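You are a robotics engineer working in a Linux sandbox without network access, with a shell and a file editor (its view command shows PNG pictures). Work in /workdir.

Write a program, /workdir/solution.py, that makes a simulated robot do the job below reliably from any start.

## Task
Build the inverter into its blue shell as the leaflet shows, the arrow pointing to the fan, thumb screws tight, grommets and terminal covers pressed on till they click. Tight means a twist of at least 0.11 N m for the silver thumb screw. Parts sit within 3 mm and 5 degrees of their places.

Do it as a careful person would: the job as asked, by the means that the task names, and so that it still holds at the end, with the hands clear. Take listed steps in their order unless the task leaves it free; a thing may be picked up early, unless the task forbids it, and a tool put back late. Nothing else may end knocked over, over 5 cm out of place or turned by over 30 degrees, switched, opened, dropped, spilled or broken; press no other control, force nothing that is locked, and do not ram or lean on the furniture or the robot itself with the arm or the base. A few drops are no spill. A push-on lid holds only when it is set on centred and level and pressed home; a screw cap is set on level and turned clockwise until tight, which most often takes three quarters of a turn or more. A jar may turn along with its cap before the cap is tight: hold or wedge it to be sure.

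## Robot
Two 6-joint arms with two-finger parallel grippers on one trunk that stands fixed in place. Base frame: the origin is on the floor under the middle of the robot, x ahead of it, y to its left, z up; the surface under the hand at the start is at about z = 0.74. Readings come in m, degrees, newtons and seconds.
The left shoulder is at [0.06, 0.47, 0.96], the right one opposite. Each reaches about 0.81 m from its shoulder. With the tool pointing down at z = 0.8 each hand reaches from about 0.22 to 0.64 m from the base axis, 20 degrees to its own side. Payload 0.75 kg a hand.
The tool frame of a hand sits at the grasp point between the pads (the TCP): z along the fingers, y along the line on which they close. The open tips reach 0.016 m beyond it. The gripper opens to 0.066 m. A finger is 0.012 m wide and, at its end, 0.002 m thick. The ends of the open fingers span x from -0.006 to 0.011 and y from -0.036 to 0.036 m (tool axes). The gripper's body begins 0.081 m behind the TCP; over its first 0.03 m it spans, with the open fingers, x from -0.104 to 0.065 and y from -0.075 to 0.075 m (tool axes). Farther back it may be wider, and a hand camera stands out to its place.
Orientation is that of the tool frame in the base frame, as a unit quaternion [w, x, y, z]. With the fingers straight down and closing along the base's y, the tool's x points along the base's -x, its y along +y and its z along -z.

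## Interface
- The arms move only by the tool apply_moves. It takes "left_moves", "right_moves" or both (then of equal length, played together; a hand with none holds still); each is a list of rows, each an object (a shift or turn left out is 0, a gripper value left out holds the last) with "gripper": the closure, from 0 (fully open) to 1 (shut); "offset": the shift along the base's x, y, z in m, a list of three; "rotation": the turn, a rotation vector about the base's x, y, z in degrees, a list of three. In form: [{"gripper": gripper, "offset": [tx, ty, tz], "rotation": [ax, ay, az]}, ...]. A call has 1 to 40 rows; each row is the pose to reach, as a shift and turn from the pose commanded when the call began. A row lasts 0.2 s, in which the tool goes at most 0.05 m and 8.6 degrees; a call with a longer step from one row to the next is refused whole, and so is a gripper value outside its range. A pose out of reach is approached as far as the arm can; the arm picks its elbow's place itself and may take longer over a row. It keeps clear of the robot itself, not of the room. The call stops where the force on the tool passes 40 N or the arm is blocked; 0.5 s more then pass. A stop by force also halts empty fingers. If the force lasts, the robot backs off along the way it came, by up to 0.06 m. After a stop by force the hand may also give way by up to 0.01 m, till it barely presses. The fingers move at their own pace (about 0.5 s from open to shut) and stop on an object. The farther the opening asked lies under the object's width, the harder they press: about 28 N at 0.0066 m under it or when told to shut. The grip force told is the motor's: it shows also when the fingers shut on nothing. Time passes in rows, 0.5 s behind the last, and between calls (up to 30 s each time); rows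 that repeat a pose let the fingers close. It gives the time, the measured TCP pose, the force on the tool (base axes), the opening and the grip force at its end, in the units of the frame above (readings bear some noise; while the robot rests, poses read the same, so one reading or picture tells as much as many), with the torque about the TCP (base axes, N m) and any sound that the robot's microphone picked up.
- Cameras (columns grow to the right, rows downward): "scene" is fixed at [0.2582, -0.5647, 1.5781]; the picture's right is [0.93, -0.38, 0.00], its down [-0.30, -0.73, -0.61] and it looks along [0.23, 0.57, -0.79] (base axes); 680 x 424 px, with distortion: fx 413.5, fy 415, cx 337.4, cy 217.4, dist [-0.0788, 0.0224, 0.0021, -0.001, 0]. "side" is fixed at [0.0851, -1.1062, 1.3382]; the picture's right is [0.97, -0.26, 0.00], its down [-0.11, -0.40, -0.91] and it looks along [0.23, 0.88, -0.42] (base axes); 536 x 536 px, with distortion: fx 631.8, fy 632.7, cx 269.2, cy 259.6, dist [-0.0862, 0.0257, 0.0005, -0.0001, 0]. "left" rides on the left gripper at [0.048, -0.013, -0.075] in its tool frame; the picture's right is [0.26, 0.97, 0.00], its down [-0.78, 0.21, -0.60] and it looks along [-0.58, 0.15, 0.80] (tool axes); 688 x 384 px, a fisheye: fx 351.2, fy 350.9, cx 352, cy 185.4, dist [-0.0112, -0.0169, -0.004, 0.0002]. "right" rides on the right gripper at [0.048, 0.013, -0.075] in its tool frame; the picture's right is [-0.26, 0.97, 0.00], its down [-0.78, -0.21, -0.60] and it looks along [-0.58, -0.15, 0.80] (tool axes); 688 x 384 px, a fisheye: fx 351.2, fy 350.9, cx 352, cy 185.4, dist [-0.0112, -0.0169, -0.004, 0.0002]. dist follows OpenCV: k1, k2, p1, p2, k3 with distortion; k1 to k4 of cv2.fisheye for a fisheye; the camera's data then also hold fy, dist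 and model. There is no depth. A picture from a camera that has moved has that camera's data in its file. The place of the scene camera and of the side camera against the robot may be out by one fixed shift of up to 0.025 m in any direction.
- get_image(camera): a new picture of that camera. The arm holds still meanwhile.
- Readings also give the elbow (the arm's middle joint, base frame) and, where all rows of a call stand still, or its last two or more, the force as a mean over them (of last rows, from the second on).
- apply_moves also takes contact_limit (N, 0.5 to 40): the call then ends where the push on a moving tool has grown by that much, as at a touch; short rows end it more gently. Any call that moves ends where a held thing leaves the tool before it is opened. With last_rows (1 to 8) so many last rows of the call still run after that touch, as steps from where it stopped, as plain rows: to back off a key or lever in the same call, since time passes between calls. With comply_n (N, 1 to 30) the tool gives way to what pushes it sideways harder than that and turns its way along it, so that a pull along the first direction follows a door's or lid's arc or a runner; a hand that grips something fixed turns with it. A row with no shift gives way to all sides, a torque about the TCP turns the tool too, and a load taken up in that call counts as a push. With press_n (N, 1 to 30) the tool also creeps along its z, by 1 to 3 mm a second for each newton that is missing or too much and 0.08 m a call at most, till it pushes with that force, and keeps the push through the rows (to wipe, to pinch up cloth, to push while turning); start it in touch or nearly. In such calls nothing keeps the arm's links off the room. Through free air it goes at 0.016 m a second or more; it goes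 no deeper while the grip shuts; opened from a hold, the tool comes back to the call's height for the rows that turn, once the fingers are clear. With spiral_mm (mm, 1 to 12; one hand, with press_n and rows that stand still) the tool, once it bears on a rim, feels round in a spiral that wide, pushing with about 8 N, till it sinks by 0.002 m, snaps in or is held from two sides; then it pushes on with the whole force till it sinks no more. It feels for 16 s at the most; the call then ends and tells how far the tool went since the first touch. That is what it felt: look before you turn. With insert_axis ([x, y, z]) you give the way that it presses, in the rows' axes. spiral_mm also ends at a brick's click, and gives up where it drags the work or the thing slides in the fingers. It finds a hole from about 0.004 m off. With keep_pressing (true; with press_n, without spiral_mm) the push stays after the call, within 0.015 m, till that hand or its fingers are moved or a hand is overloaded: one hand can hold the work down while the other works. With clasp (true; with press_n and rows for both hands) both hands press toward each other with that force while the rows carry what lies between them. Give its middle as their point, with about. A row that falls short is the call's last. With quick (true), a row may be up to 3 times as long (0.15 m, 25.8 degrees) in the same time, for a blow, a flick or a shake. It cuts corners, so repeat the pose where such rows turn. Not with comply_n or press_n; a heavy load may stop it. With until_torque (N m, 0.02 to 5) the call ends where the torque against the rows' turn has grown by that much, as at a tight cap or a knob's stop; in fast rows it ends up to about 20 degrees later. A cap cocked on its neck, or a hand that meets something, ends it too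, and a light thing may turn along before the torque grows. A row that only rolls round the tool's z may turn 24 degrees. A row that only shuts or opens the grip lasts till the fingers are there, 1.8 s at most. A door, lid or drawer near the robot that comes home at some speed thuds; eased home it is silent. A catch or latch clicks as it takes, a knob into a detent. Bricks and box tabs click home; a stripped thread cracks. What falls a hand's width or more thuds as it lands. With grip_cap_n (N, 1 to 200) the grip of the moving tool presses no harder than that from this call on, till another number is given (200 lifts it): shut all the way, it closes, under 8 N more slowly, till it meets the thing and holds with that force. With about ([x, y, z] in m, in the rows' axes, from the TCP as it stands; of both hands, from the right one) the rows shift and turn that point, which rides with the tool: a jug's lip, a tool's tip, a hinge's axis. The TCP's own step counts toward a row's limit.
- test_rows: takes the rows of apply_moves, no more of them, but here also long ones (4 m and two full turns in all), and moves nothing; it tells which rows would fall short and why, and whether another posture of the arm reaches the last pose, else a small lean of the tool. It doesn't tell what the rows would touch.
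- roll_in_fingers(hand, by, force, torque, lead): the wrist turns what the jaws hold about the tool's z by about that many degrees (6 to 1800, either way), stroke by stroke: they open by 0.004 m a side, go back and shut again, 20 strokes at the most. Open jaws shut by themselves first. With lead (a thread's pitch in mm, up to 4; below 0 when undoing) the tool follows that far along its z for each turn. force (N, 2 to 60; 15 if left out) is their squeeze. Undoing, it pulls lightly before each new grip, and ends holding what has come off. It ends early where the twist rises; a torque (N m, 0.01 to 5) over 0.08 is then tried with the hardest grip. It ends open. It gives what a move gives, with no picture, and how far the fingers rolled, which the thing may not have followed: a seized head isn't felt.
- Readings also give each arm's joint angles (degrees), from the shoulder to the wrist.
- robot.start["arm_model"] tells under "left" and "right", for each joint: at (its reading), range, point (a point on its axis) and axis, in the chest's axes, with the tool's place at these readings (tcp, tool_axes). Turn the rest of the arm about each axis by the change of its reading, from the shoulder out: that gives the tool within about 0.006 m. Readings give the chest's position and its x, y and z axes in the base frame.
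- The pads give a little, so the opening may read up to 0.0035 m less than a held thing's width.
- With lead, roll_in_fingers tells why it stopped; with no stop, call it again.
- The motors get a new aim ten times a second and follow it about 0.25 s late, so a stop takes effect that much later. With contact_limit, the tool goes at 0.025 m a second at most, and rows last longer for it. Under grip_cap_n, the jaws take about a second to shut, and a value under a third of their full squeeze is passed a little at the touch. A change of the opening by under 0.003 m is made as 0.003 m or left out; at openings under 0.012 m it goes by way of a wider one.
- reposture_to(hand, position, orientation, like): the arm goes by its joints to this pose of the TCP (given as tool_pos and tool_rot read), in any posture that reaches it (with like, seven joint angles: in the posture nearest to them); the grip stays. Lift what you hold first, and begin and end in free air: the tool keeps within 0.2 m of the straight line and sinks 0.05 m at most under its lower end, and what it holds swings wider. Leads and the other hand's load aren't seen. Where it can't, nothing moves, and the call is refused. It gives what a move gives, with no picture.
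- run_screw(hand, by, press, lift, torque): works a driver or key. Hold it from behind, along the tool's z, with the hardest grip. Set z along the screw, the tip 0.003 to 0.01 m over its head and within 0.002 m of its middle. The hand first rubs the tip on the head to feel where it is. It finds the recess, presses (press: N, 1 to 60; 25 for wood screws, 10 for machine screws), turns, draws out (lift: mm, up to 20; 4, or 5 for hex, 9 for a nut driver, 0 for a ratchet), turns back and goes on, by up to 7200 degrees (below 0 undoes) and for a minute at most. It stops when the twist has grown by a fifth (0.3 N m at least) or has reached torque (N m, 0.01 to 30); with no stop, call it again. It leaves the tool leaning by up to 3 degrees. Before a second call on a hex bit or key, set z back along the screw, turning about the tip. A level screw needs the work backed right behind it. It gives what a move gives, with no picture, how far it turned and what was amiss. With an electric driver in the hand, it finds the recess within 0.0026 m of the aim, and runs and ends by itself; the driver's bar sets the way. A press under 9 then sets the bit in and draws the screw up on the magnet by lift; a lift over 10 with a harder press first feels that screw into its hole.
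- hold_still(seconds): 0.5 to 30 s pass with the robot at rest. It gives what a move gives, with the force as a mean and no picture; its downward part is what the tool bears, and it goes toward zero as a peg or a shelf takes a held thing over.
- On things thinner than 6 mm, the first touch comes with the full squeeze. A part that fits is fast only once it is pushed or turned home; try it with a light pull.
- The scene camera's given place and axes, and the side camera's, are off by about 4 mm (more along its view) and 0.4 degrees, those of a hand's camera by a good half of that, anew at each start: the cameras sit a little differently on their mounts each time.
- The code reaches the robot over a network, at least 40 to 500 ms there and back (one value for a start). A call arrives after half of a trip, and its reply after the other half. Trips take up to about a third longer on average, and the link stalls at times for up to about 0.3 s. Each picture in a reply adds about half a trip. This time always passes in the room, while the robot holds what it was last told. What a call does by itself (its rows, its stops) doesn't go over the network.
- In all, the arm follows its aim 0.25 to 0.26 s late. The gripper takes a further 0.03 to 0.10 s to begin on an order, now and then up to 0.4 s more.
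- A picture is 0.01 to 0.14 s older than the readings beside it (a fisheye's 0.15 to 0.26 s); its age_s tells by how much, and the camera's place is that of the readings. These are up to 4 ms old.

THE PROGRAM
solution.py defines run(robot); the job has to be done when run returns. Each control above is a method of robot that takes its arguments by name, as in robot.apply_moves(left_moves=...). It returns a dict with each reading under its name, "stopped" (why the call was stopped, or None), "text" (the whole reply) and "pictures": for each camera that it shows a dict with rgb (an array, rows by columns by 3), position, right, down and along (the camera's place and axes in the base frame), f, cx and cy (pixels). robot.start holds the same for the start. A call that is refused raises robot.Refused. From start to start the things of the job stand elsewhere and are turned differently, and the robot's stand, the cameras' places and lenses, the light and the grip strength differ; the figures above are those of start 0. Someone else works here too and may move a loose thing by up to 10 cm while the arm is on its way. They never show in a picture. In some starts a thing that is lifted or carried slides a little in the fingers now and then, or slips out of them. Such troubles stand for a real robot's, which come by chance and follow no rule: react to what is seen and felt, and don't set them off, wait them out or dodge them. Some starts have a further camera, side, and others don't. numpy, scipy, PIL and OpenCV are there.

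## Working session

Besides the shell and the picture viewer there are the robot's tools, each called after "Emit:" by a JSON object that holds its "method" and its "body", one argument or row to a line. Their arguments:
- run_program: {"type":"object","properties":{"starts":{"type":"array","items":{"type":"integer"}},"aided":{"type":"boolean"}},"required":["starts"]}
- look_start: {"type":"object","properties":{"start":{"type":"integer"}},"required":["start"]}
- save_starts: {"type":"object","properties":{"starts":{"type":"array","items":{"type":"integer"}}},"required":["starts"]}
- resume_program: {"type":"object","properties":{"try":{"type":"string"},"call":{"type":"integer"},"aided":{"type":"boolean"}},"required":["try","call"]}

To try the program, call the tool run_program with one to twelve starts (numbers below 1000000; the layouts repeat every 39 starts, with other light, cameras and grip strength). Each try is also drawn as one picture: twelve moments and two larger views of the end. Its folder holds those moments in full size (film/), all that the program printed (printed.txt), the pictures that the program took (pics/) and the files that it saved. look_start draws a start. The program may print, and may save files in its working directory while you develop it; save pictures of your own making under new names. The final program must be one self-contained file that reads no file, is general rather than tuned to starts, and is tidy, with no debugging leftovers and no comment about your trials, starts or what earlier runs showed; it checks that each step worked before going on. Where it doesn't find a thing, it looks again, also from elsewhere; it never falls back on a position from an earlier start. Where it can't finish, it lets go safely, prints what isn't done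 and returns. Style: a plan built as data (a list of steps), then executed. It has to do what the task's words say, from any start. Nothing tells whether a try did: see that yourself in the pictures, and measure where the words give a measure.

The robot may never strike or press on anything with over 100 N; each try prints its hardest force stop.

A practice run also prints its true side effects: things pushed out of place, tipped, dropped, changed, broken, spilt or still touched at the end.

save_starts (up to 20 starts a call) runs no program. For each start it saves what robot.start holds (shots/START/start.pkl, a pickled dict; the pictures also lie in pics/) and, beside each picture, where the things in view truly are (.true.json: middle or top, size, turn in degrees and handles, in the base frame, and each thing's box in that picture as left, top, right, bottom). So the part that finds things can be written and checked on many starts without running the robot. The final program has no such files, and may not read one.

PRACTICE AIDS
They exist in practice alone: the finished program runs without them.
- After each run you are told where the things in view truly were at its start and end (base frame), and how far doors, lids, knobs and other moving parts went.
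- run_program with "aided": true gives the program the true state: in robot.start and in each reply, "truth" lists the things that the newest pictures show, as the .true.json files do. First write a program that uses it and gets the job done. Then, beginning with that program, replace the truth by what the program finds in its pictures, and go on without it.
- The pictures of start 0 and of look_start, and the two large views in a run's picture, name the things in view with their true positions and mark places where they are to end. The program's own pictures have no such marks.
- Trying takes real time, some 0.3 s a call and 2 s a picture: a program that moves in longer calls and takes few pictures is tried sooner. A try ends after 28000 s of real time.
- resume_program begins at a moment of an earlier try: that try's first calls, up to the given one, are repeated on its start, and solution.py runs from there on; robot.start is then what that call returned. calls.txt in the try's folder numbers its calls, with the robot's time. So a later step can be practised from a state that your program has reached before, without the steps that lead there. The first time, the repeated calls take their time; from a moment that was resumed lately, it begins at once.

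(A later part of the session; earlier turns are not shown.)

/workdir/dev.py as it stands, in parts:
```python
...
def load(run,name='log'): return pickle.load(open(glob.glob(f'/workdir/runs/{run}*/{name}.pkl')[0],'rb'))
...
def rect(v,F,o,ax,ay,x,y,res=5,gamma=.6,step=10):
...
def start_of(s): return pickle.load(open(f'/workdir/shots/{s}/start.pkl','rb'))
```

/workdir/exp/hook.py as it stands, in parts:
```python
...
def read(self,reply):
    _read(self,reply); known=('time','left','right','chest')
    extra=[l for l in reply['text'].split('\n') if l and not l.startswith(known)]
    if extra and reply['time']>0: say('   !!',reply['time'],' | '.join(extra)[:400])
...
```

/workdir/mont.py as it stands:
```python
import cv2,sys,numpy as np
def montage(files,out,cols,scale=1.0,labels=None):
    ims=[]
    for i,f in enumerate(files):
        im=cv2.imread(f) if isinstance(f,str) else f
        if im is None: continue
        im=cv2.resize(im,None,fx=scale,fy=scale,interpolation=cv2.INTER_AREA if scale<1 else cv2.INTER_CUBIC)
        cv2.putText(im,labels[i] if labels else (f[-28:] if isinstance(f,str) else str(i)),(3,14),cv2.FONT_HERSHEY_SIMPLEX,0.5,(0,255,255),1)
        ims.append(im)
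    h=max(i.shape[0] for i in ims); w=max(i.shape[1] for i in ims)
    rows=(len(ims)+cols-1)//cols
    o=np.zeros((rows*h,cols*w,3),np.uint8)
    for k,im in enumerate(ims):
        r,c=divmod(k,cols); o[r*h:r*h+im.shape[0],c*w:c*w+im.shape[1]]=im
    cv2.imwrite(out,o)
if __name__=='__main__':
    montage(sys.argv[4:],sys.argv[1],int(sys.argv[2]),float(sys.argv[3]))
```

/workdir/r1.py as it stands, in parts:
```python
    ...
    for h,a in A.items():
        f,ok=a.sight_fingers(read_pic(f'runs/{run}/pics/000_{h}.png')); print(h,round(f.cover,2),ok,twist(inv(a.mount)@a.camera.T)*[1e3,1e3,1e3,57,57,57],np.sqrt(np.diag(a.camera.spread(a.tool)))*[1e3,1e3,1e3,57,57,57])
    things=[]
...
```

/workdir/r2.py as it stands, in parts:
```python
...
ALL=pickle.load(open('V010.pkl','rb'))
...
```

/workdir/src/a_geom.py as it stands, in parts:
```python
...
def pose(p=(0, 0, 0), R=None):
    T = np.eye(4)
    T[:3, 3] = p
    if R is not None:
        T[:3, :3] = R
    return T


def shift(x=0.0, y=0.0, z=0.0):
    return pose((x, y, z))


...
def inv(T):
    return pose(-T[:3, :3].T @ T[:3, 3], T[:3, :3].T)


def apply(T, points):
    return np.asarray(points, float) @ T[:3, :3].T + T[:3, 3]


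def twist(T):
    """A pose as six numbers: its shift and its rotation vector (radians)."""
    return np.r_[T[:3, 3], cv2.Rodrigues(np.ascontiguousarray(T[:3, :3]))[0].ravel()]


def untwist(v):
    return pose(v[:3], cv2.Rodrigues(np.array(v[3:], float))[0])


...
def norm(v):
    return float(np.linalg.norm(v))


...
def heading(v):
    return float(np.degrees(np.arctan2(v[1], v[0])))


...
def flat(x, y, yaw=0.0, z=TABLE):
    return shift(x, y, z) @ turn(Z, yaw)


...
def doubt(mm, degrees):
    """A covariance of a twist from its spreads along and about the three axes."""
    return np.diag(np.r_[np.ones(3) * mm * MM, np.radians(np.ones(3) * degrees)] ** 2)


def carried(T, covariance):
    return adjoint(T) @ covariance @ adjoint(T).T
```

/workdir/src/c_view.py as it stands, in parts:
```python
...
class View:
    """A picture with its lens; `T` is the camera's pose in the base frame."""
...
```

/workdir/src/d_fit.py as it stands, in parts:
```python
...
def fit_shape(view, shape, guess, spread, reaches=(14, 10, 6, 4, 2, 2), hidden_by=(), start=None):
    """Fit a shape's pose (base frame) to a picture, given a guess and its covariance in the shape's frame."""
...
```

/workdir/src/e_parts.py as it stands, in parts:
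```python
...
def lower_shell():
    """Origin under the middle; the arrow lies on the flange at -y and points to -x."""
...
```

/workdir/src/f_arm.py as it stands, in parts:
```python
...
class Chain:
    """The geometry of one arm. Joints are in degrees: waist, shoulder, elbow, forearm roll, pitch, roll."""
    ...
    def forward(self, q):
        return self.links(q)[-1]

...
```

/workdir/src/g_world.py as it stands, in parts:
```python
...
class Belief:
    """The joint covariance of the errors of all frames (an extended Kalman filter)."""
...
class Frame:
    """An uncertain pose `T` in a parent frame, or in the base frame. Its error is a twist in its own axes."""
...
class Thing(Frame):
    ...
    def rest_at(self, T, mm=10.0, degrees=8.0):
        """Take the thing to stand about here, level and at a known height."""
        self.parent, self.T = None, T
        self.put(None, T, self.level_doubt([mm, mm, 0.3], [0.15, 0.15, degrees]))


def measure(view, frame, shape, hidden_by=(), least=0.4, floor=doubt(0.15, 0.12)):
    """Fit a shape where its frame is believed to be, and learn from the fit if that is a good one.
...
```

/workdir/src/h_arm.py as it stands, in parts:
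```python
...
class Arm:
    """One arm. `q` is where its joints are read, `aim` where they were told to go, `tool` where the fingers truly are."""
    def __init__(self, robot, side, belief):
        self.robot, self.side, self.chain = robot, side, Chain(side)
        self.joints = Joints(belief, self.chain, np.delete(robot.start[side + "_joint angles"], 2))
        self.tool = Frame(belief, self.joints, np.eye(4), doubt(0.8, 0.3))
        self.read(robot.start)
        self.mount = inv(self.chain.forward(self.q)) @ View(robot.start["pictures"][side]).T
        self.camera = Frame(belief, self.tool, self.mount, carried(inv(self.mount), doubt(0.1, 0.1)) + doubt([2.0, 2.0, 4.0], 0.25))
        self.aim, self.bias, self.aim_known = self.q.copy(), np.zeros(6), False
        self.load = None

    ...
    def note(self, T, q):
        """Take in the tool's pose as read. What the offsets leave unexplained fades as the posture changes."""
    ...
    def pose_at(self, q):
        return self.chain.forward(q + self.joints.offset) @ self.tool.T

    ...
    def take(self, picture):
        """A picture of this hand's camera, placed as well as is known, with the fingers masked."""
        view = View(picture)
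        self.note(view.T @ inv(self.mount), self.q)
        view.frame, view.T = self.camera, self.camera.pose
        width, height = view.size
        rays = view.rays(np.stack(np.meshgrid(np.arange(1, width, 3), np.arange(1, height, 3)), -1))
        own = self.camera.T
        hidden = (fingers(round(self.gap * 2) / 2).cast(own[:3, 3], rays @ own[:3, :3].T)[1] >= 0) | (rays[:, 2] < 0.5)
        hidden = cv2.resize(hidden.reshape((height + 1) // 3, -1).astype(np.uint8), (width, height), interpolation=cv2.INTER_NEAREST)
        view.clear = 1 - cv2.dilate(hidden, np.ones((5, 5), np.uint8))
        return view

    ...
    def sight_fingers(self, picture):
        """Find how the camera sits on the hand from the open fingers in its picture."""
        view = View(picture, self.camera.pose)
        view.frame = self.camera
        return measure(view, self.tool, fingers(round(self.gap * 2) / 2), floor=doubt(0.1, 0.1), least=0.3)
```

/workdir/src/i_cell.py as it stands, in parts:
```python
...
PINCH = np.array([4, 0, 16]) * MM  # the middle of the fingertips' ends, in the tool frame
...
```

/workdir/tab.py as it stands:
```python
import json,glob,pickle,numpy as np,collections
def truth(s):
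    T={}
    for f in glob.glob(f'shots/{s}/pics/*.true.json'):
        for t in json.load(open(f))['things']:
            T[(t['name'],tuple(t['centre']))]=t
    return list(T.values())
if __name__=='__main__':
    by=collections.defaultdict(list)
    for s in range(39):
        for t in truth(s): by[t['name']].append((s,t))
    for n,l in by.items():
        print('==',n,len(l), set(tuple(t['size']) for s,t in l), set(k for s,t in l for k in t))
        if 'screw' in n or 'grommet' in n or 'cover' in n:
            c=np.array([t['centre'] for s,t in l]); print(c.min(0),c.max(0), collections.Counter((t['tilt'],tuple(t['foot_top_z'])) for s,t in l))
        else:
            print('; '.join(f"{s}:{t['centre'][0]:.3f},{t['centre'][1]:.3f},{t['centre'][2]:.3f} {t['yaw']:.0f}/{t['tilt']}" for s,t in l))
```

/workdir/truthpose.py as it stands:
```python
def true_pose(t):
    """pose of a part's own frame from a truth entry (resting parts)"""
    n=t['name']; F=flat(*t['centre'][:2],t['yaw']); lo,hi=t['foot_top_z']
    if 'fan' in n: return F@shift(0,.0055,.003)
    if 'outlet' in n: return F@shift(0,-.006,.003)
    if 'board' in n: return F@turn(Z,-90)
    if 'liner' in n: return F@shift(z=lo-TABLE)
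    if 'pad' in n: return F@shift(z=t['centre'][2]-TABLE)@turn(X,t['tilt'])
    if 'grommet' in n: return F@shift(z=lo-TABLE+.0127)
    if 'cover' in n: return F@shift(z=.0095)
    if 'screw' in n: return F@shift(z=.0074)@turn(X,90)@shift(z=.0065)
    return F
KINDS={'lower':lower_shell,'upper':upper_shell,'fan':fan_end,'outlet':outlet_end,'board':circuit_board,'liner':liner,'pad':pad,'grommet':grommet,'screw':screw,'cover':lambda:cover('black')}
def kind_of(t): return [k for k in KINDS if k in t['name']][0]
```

View /workdir/v/a.png

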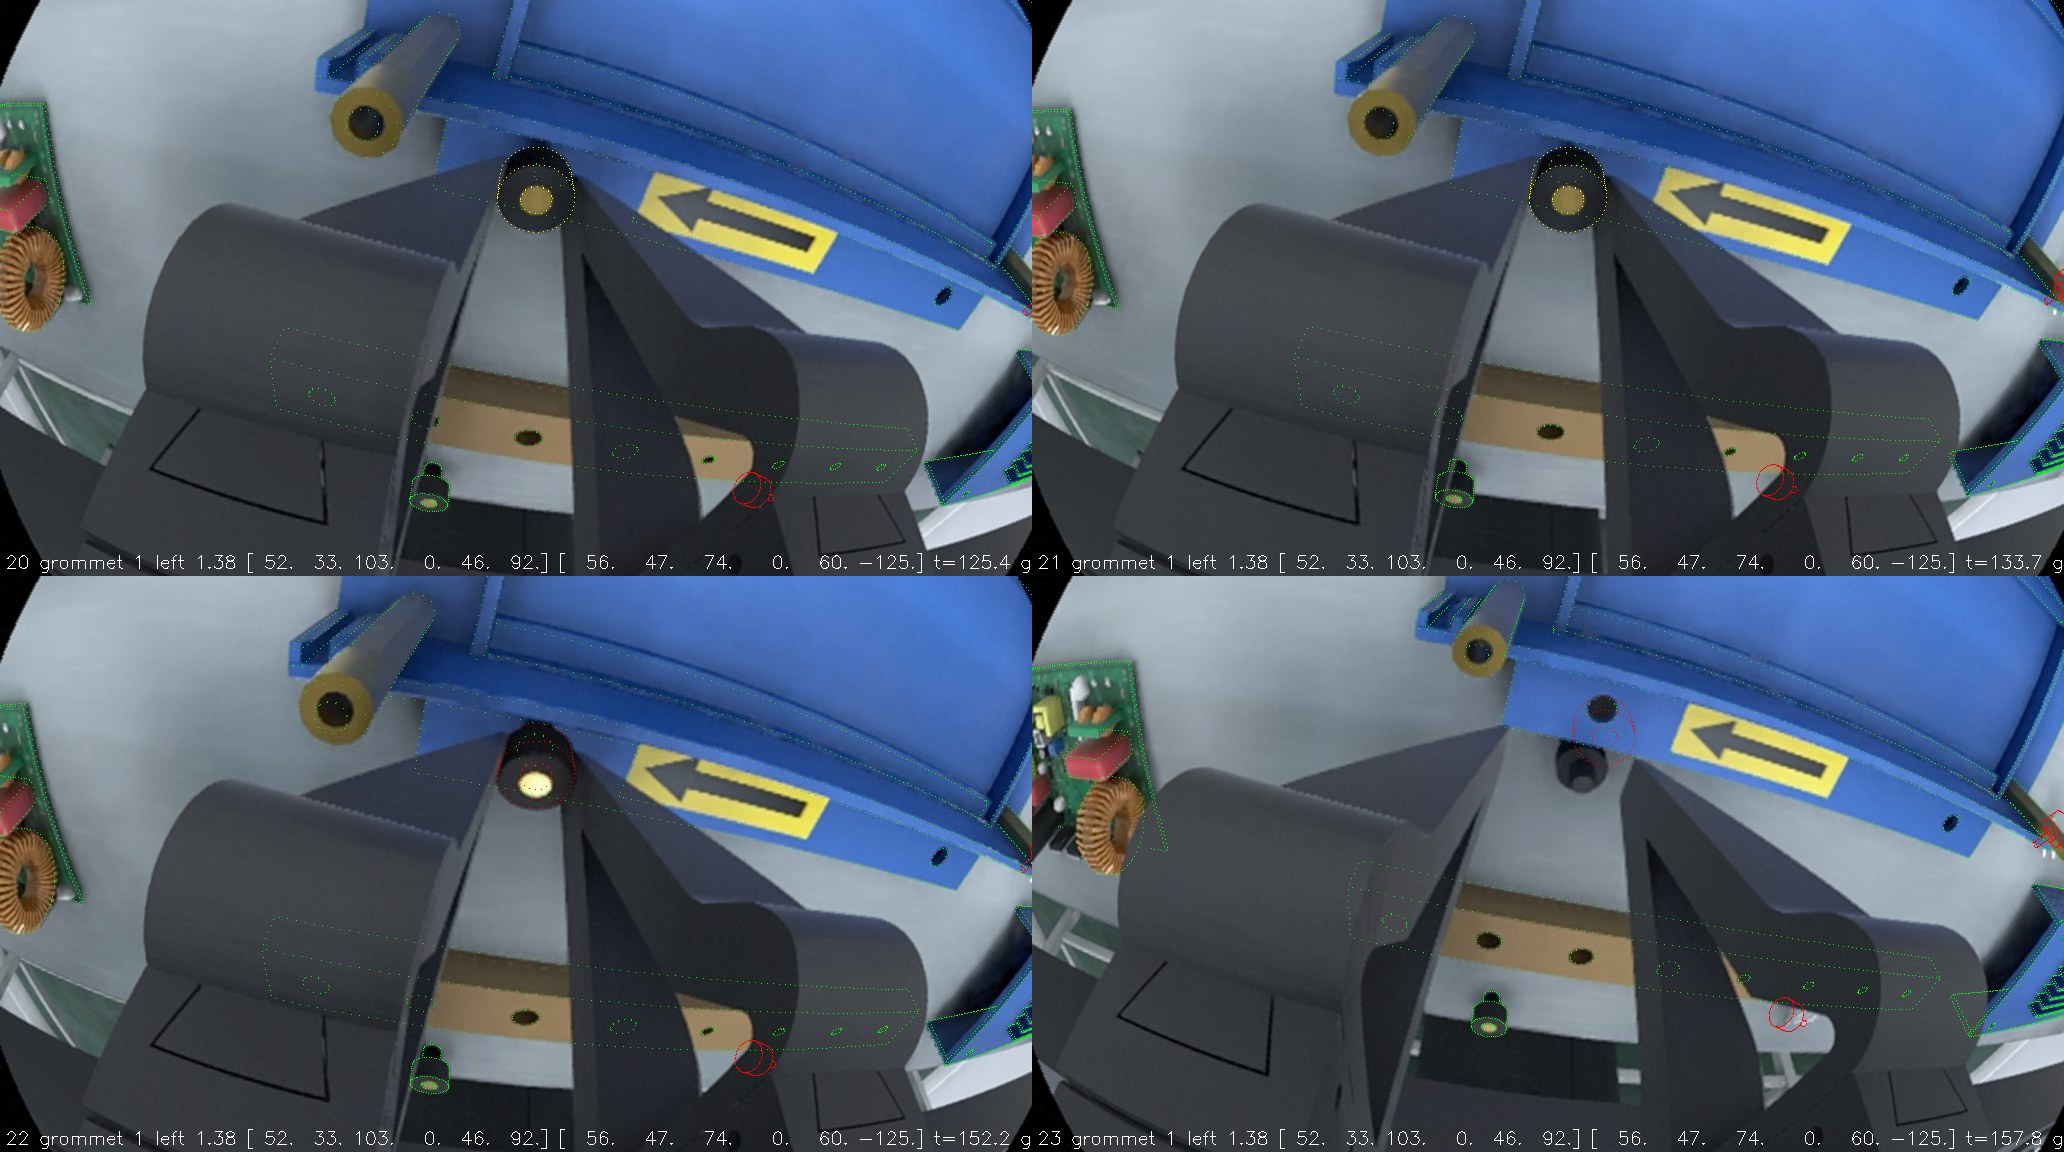

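```bash
cd /workdir && python - <<'E'
from dev import *
def tool_of(r,h):
    q=r[h+'_tool_rot']; return pose(r[h+'_tool_pos'],Rotation.from_quat(list(q[1:])+list(q[:1])).as_matrix())
SIX=np.array([1e3,1e3,1e3,57.3,57.3,57.3])
for h in ('left','right'):
    M=[inv(tool_of(start_of(s),h))@View(start_of(s)['pictures'][h]).T for s in range(39)]
    D=np.array([twist(m@inv(M[0]))*SIX for m in M]); print(h,D.std(0),np.abs(D).max(0),D[9])
    Ms=[inv(tool_of(l['r'],h))@View(l['pic']).T for r in ('010_start0','010_start8','010_start15') for l in load(r) if 'pic' in l and l['h']==h]
    D=np.array([twist(m@inv(M[0]))*SIX for m in Ms]); print(np.median(D,0),D.std(0),np.abs(D).max(0))
    T=untwist(np.median(D,0)/SIX)@M[0]; print(T.round(5).tolist(), twist(T)[3:].round(5).tolist())
    c=Chain(h); D=np.array([twist(inv(c.forward(np.delete(start_of(s)[h+'_joint angles'],2)))@tool_of(start_of(s),h))*SIX for s in range(39)]); print('fk',D.std(0),D[9])
E
```

```text
left [1.2  0.93 0.19 0.07 0.06 0.06] [3.44 2.43 0.64 0.12 0.19 0.21] [-2.84  1.19  0.32 -0.04  0.03 -0.05]
[-1.31  0.41  0.81  0.02  0.03  0.06] [1.14 1.11 0.67 0.09 0.09 0.09] [3.65 2.73 2.41 0.3  0.31 0.3 ]
[[0.25582, -0.77592, -0.57663, 0.04809], [0.96672, 0.20522, 0.15274, -0.0129], [-0.00018, -0.59651, 0.8026, -0.07499], [0.0, 0.0, 0.0, 1.0]] [-0.54368, -0.41828, 1.26452]
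fk [0.24 0.26 0.27 0.05 0.06 0.05] [-0.26  0.49 -0.7   0.04 -0.19 -0.09]
right [0.46 0.61 0.14 0.07 0.08 0.06] [1.63 1.83 0.59 0.14 0.23 0.25] [-0.68 -1.19 -0.05 -0.03 -0.01  0.03]
[-0.44 -0.72  0.62 -0.01  0.1   0.07] [0.61 0.61 0.49 0.09 0.08 0.09] [1.59 2.11 2.27 0.32 0.4  0.32]
[[-0.25602, -0.77583, -0.57666, 0.04761], [0.96667, -0.20552, -0.15267, 0.01263], [-7e-05, -0.59653, 0.80259, -0.0746], [0.0, 0.0, 0.0, 1.0]] [-0.44813, -0.58215, 1.75931]
fk [0.3  0.22 0.24 0.06 0.07 0.05] [-0.23 -0.28 -0.34 -0.02 -0.09  0.08]
```

```bash
cd /workdir && python - <<'E'
from dev import *
def tool_of(r,h):
    q=r[h+'_tool_rot']; return pose(r[h+'_tool_pos'],Rotation.from_quat(list(q[1:])+list(q[:1])).as_matrix())
SIX=np.array([1e3,1e3,1e3,57.3,57.3,57.3])
for h in ('left','right'):
  for s in (0,8,15):
    M0=inv(tool_of(start_of(s),h))@View(start_of(s)['pictures'][h]).T
    L=[l for l in load(f'010_start{s}') if 'pic' in l and l['h']==h]
    D=np.array([twist(inv(tool_of(l['r'],h))@View(l['pic']).T@inv(M0))*SIX for l in L]); 
    W=np.array([tool_of(l['r'],h)[:3,:3]@d[:3] for l,d in zip(L,D)])
    N=pose((.048,.013*(1 if h=='right' else -1),-.075))
    W2=np.array([(View(l['pic']).T-tool_of(l['r'],h)@N)[:3,3]*1e3 for l in L])
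    print(h,s,np.median(D,0),D.std(0),'world',W.std(0),'nominal world',W2.mean(0),W2.std(0))
    if s==8: print(np.c_[W2,[l['q'] for l in L]][:12])
E
```

```text
left 0 [-1.48  0.09  0.9   0.01  0.02  0.03] [1.21 1.05 0.67 0.1  0.1  0.11] world [1.11 1.4  0.63] nominal world [-1.58 -0.64 -0.02] [0.39 0.48 0.45]
left 8 [-1.12 -1.06  0.91  0.08  0.11  0.01] [0.87 0.97 0.68 0.1  0.09 0.08] world [1.07 1.06 0.7 ] nominal world [-1.02  0.76 -0.24] [0.48 0.41 0.51]
[[  -0.85    0.59    0.47   19.68   27.94  104.27   60.77   48.2  -122.44]
 [  -1.04    0.44    0.38   58.32   22.25  112.25  -75.74   28.62    7.35]
 [  -0.93    1.22    0.91   52.56   31.63   71.59   -1.89   59.89   97.42]
 [  -1.09    0.65    1.05   44.42   36.65   66.34   19.47   57.65  115.07]
 [  -1.2     1.14    0.36   74.79   50.05   48.48  -43.5    74.23  168.83]
 [  -1.4     0.58   -0.14   23.12   20.59  102.41   -8.3    44.   -151.45]
 [  -1.29    0.4    -0.11   15.8    28.1    94.33   12.9    53.16 -147.42]
 [  -0.92    0.38   -0.01   26.23   52.29   42.59  -15.82  104.57 -111.2 ]
 [  -1.16    0.61    0.33   37.92   35.55   76.68  -29.36   87.57  -98.06]
 [  -0.66    0.95   -0.41    4.58   46.08   67.49   24.7    93.76  -39.37]
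 [  -0.97    1.88   -0.35   23.97   12.82  122.27   -0.16   20.23   83.87]
 [  -1.69    0.97   -0.03   16.57   27.62   96.04   19.44   46.47  130.1 ]]
left 15 [-0.85  0.7   0.38  0.02  0.07  0.05] [1.28 1.28 0.59 0.07 0.07 0.06] world [1.09 1.1  0.57] nominal world [-1.83 -0.07  0.18] [0.32 0.38 0.37]
right 0 [-0.45 -0.79  0.82 -0.01  0.11  0.02] [0.66 0.7  0.56 0.08 0.08 0.07] world [0.48 0.7  0.57] nominal world [-0.43  0.83 -0.6 ] [0.36 0.49 0.53]
right 8 [ 0.04 -0.44  0.53  0.01  0.13  0.04] [0.48 0.48 0.55 0.1  0.08 0.09] world [0.44 0.44 0.6 ] nominal world [ 0.4   0.49 -0.52] [0.38 0.37 0.55]
[[   0.3     0.29    0.02   47.92   23.01  103.49  -20.5    16.36 -101.41]
 [   0.11    1.07   -0.58   58.95   39.24   69.06  -27.06   62.1   -97.  ]
 [   0.6     0.43   -0.93   36.95   37.77   78.55   40.74   50.6   -24.69]
 [  -0.29   -0.15    0.46   43.81   26.55   79.53   20.39   42.63  114.57]
 [  -0.08    0.47    0.28   36.14   39.25   59.02   38.37   64.62  119.07]
 [  -0.15    0.76   -0.44   14.09   25.78  100.08   25.67   72.77 -158.53]
 [   0.31    1.52    0.13   30.74   18.61   96.37    0.87   72.37 -142.57]
 [   0.7     0.97   -1.32   14.4    20.06  107.92   21.5    70.95  -88.11]
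 [   0.74    0.6    -0.32    6.71   27.43   91.27   14.36   93.4   -87.01]
 [   0.41    0.97   -0.15   61.7    -8.56  136.38  -34.86   53.33  -15.39]
 [   0.59    1.57    0.39   67.12    6.1   122.7   -29.02   74.03  -11.66]
 [   0.68    0.18   -0.01   17.77   17.47  101.95   26.9    81.81    3.66]]
right 15 [-0.14 -0.92  0.52 -0.09  0.03 -0.  ] [0.66 0.61 0.3  0.08 0.06 0.08] world [0.62 0.64 0.36] nominal world [-0.23  0.91 -0.37] [0.36 0.42 0.32]
```

```bash
cd /workdir && cat > r5.py <<'E'
from dev import *
exec(open('truthpose.py').read())
from tab import truth
def tool_of(r,h):
    q=r[h+'_tool_rot']; return pose(r[h+'_tool_pos'],Rotation.from_quat(list(q[1:])+list(q[:1])).as_matrix())
SIX=np.array([1e3,1e3,1e3,57.3,57.3,57.3])
class R: pass
for s in (8,15):
  for h in ('left','right'):
    rb=R(); rb.start=start_of(s); B=Belief(); a=Arm(rb,h,B); a.sight_fingers(rb.start['pictures'][h])
    th=Thing(B,'l',lower_shell()); th.rest_at(true_pose([t for t in truth(s) if 'lower' in t['name']][0]),3,1)
    L=[l for l in load(f'008_start{s}') if 'pic' in l and l['h']==h]; rows=[]
    for i,l in enumerate(L):
        a.read(l['r']); q1=a.q; v=a.take(l['pic']); q2=a.q
        if i==0: measure(v,th,th.shape); measure(v,th,th.shape); S=th.pose
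        v.T=a.camera.pose; f=fit_shape(v,th.shape,S,carried(inv(S)@a.tool.pose,doubt(2,.5)),(10,6,4,2,2))
        true=S@inv(f.T)@a.tool.pose
        qj=np.delete(l['r'][h+'_joint angles'],2)
        rows.append([np.r_[(apply(true,PINCH)-apply(a.pose_at(q),PINCH))*1e3,twist(true@inv(a.pose_at(q)))[3:]*57.3] for q in (q1,q2,qj)])
    rows=np.array(rows); print(s,h,len(L),'reading',rows[:,0].std(0),'picture',rows[:,1].std(0),'joints',rows[:,2].std(0),'diff',(rows[:,0]-rows[:,1]).std(0)[:3],(rows[:,0]-rows[:,1]).mean(0)[:3])
E
python r5.py
```

```text
8 left 24 reading [0.18 0.25 0.2  0.1  0.08 0.11] picture [0.26 0.26 0.5  0.12 0.08 0.1 ] joints [0.37 0.3  0.33 0.11 0.07 0.11] diff [0.21 0.18 0.37] [-0.56 -0.85  0.26]
8 right 24 reading [0.17 0.24 0.21 0.05 0.05 0.04] picture [0.25 0.27 0.25 0.06 0.05 0.07] joints [0.31 0.29 0.33 0.06 0.05 0.06] diff [0.16 0.16 0.19] [ 0.27 -0.02 -0.07]
15 left 24 reading [0.25 0.41 0.6  0.09 0.08 0.06] picture [0.34 0.46 0.73 0.1  0.08 0.05] joints [0.33 0.49 0.86 0.1  0.08 0.06] diff [0.19 0.2  0.18] [-0.51 -1.31  0.47]
15 right 24 reading [0.23 0.14 0.33 0.05 0.06 0.04] picture [0.25 0.18 0.49 0.06 0.06 0.03] joints [0.35 0.36 0.48 0.07 0.05 0.05] diff [0.18 0.12 0.25] [ 0.14  0.15 -0.22]
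```

```bash
cd /workdir && python - <<'E'
p='/workdir/src/h_arm.py'; s=open(p).read()
s=s.replace("        self.note(view.T @ inv(self.mount), self.q)\n","")
s=s.replace("doubt([2.0, 2.0, 4.0], 0.25)","doubt([2.5, 2.5, 4.0], 0.25)")
s=s.replace('''        self.mount = inv(self.chain.forward(self.q)) @ View(robot.start["pictures"][side]).T
        self.camera = Frame(belief, self.tool, self.mount, carried(inv(self.mount), doubt(0.1, 0.1)) + doubt''','''        mount = inv(self.chain.forward(self.q)) @ View(robot.start["pictures"][side]).T
        self.camera = Frame(belief, self.tool, mount, doubt''')
open(p,'w').write(s)
E
sed -i 's/twist(inv(a.mount)@a.camera.T)/twist(a.camera.T)/' r1.py; python r1.py | grep -v grommet | cut -c1-150 | sed -n 3,10p; cat > r6.py <<'E'
from r2 import *
ims=[]
for v in [v for v in ALL if v.tag=='screw'][::3]:
    c=min((T for n,T in v.things if n=='screw'),key=lambda T:norm(T[:3,3]-v.T[:3,3]-.12*v.T[:3,2]))
    F=flat(*(c@shift(z=-.0065))[:2,3],heading(c[:3,0])); ims.append(rect(v,F,(0,0,7.4),X,Y,(-22,22),(-22,22),7,.9))
montage(ims,'v/a.png',6)
E
python r6.py
```

```text
010_start0 time 12 {'left': array([ 0.82,  0.44, -0.6 , -2.94,  1.95, -0.91]), 'right': array([-0.33, -0.09,  0.02,  1.57,  0.7 ,  5.65])}
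  lower [-4.44 -0.52  0.12  0.04 -0.08 -0.27] n 37 ok 37.0 cover [0.56 0.69] mah [0.56 3.09] mm [0.85 2.92]
  liner [-2.61 -3.96  0.18 -0.03 -0.03  0.05] n 33 ok 33.0 cover [0.57 0.81] mah [1.73 5.06] mm [0.64 1.32]
  board [-3.2  -4.2   0.57 -0.15 -0.03 -0.24] n 32 ok 25.0 cover [0.37 0.51] mah [0.64 1.78] mm [0.47 1.28]
  pad [-2.73 -3.31 -1.01 -2.59  0.05  0.24] n 22 ok 22.0 cover [0.83 0.95] mah [0.67 2.55] mm [0.29 0.61]
  upper [-2.12 -2.95  0.42  0.14  0.   -0.25] n 33 ok 33.0 cover [0.84 0.97] mah [0.49 1.92] mm [0.62 1.2 ]
  fan [ 2.87 -5.03  0.23 -2.53  0.09  0.09] n 34 ok 26.0 cover [0.2  0.57] mah [0.31 1.04] mm [0.28 0.6 ]
  outlet [-2.6  -0.11  0.52 -3.14 -0.14  0.01] n 36 ok 30.0 cover [0.33 0.63] mah [0.56 1.46] mm [0.24 0.66]
```

View /workdir/v/a.png

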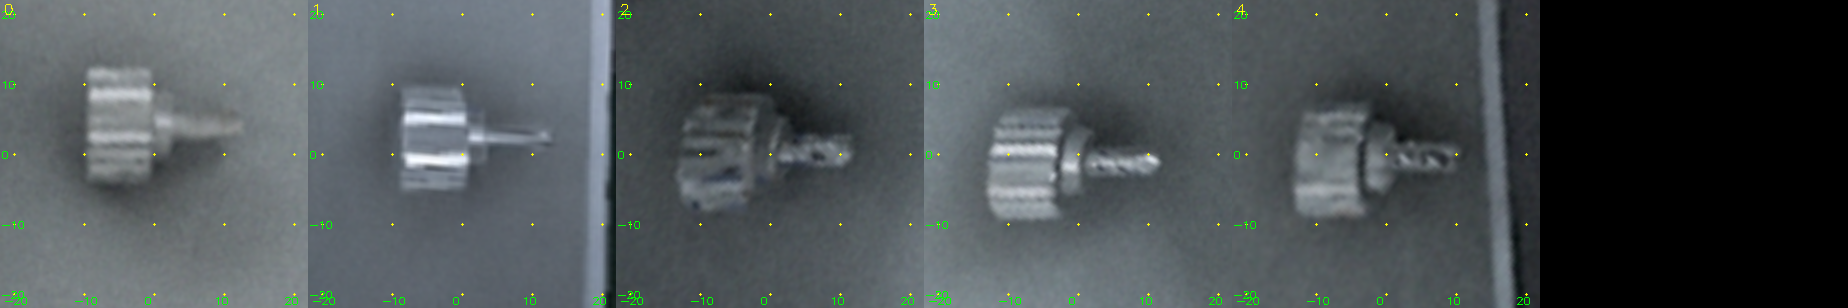

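```bash
cd /workdir; ls; wc -l src/*.py exp/*.py
```

```text
V010.pkl
__pycache__
build.py
dev.py
exp
m.py
mont.py
old
pics
r1.py
r2.py
r3.py
r4.py
r5.py
r6.py
runs
shots
solution.py
src
start0
tab.py
truthpose.py
v
  103 src/a_geom.py
  100 src/b_model.py
   96 src/c_view.py
   92 src/d_fit.py
  146 src/e_parts.py
   66 src/f_arm.py
  119 src/g_world.py
  195 src/h_arm.py
  131 src/i_cell.py
   82 src/j_grasp.py
   49 src/k_skill.py
   35 exp/aid.py
   28 exp/e1.py
   40 exp/fine.py
   31 exp/hook.py
   23 exp/jit.py
   52 exp/old_arm.py
   54 exp/views.py
 1442 total
```

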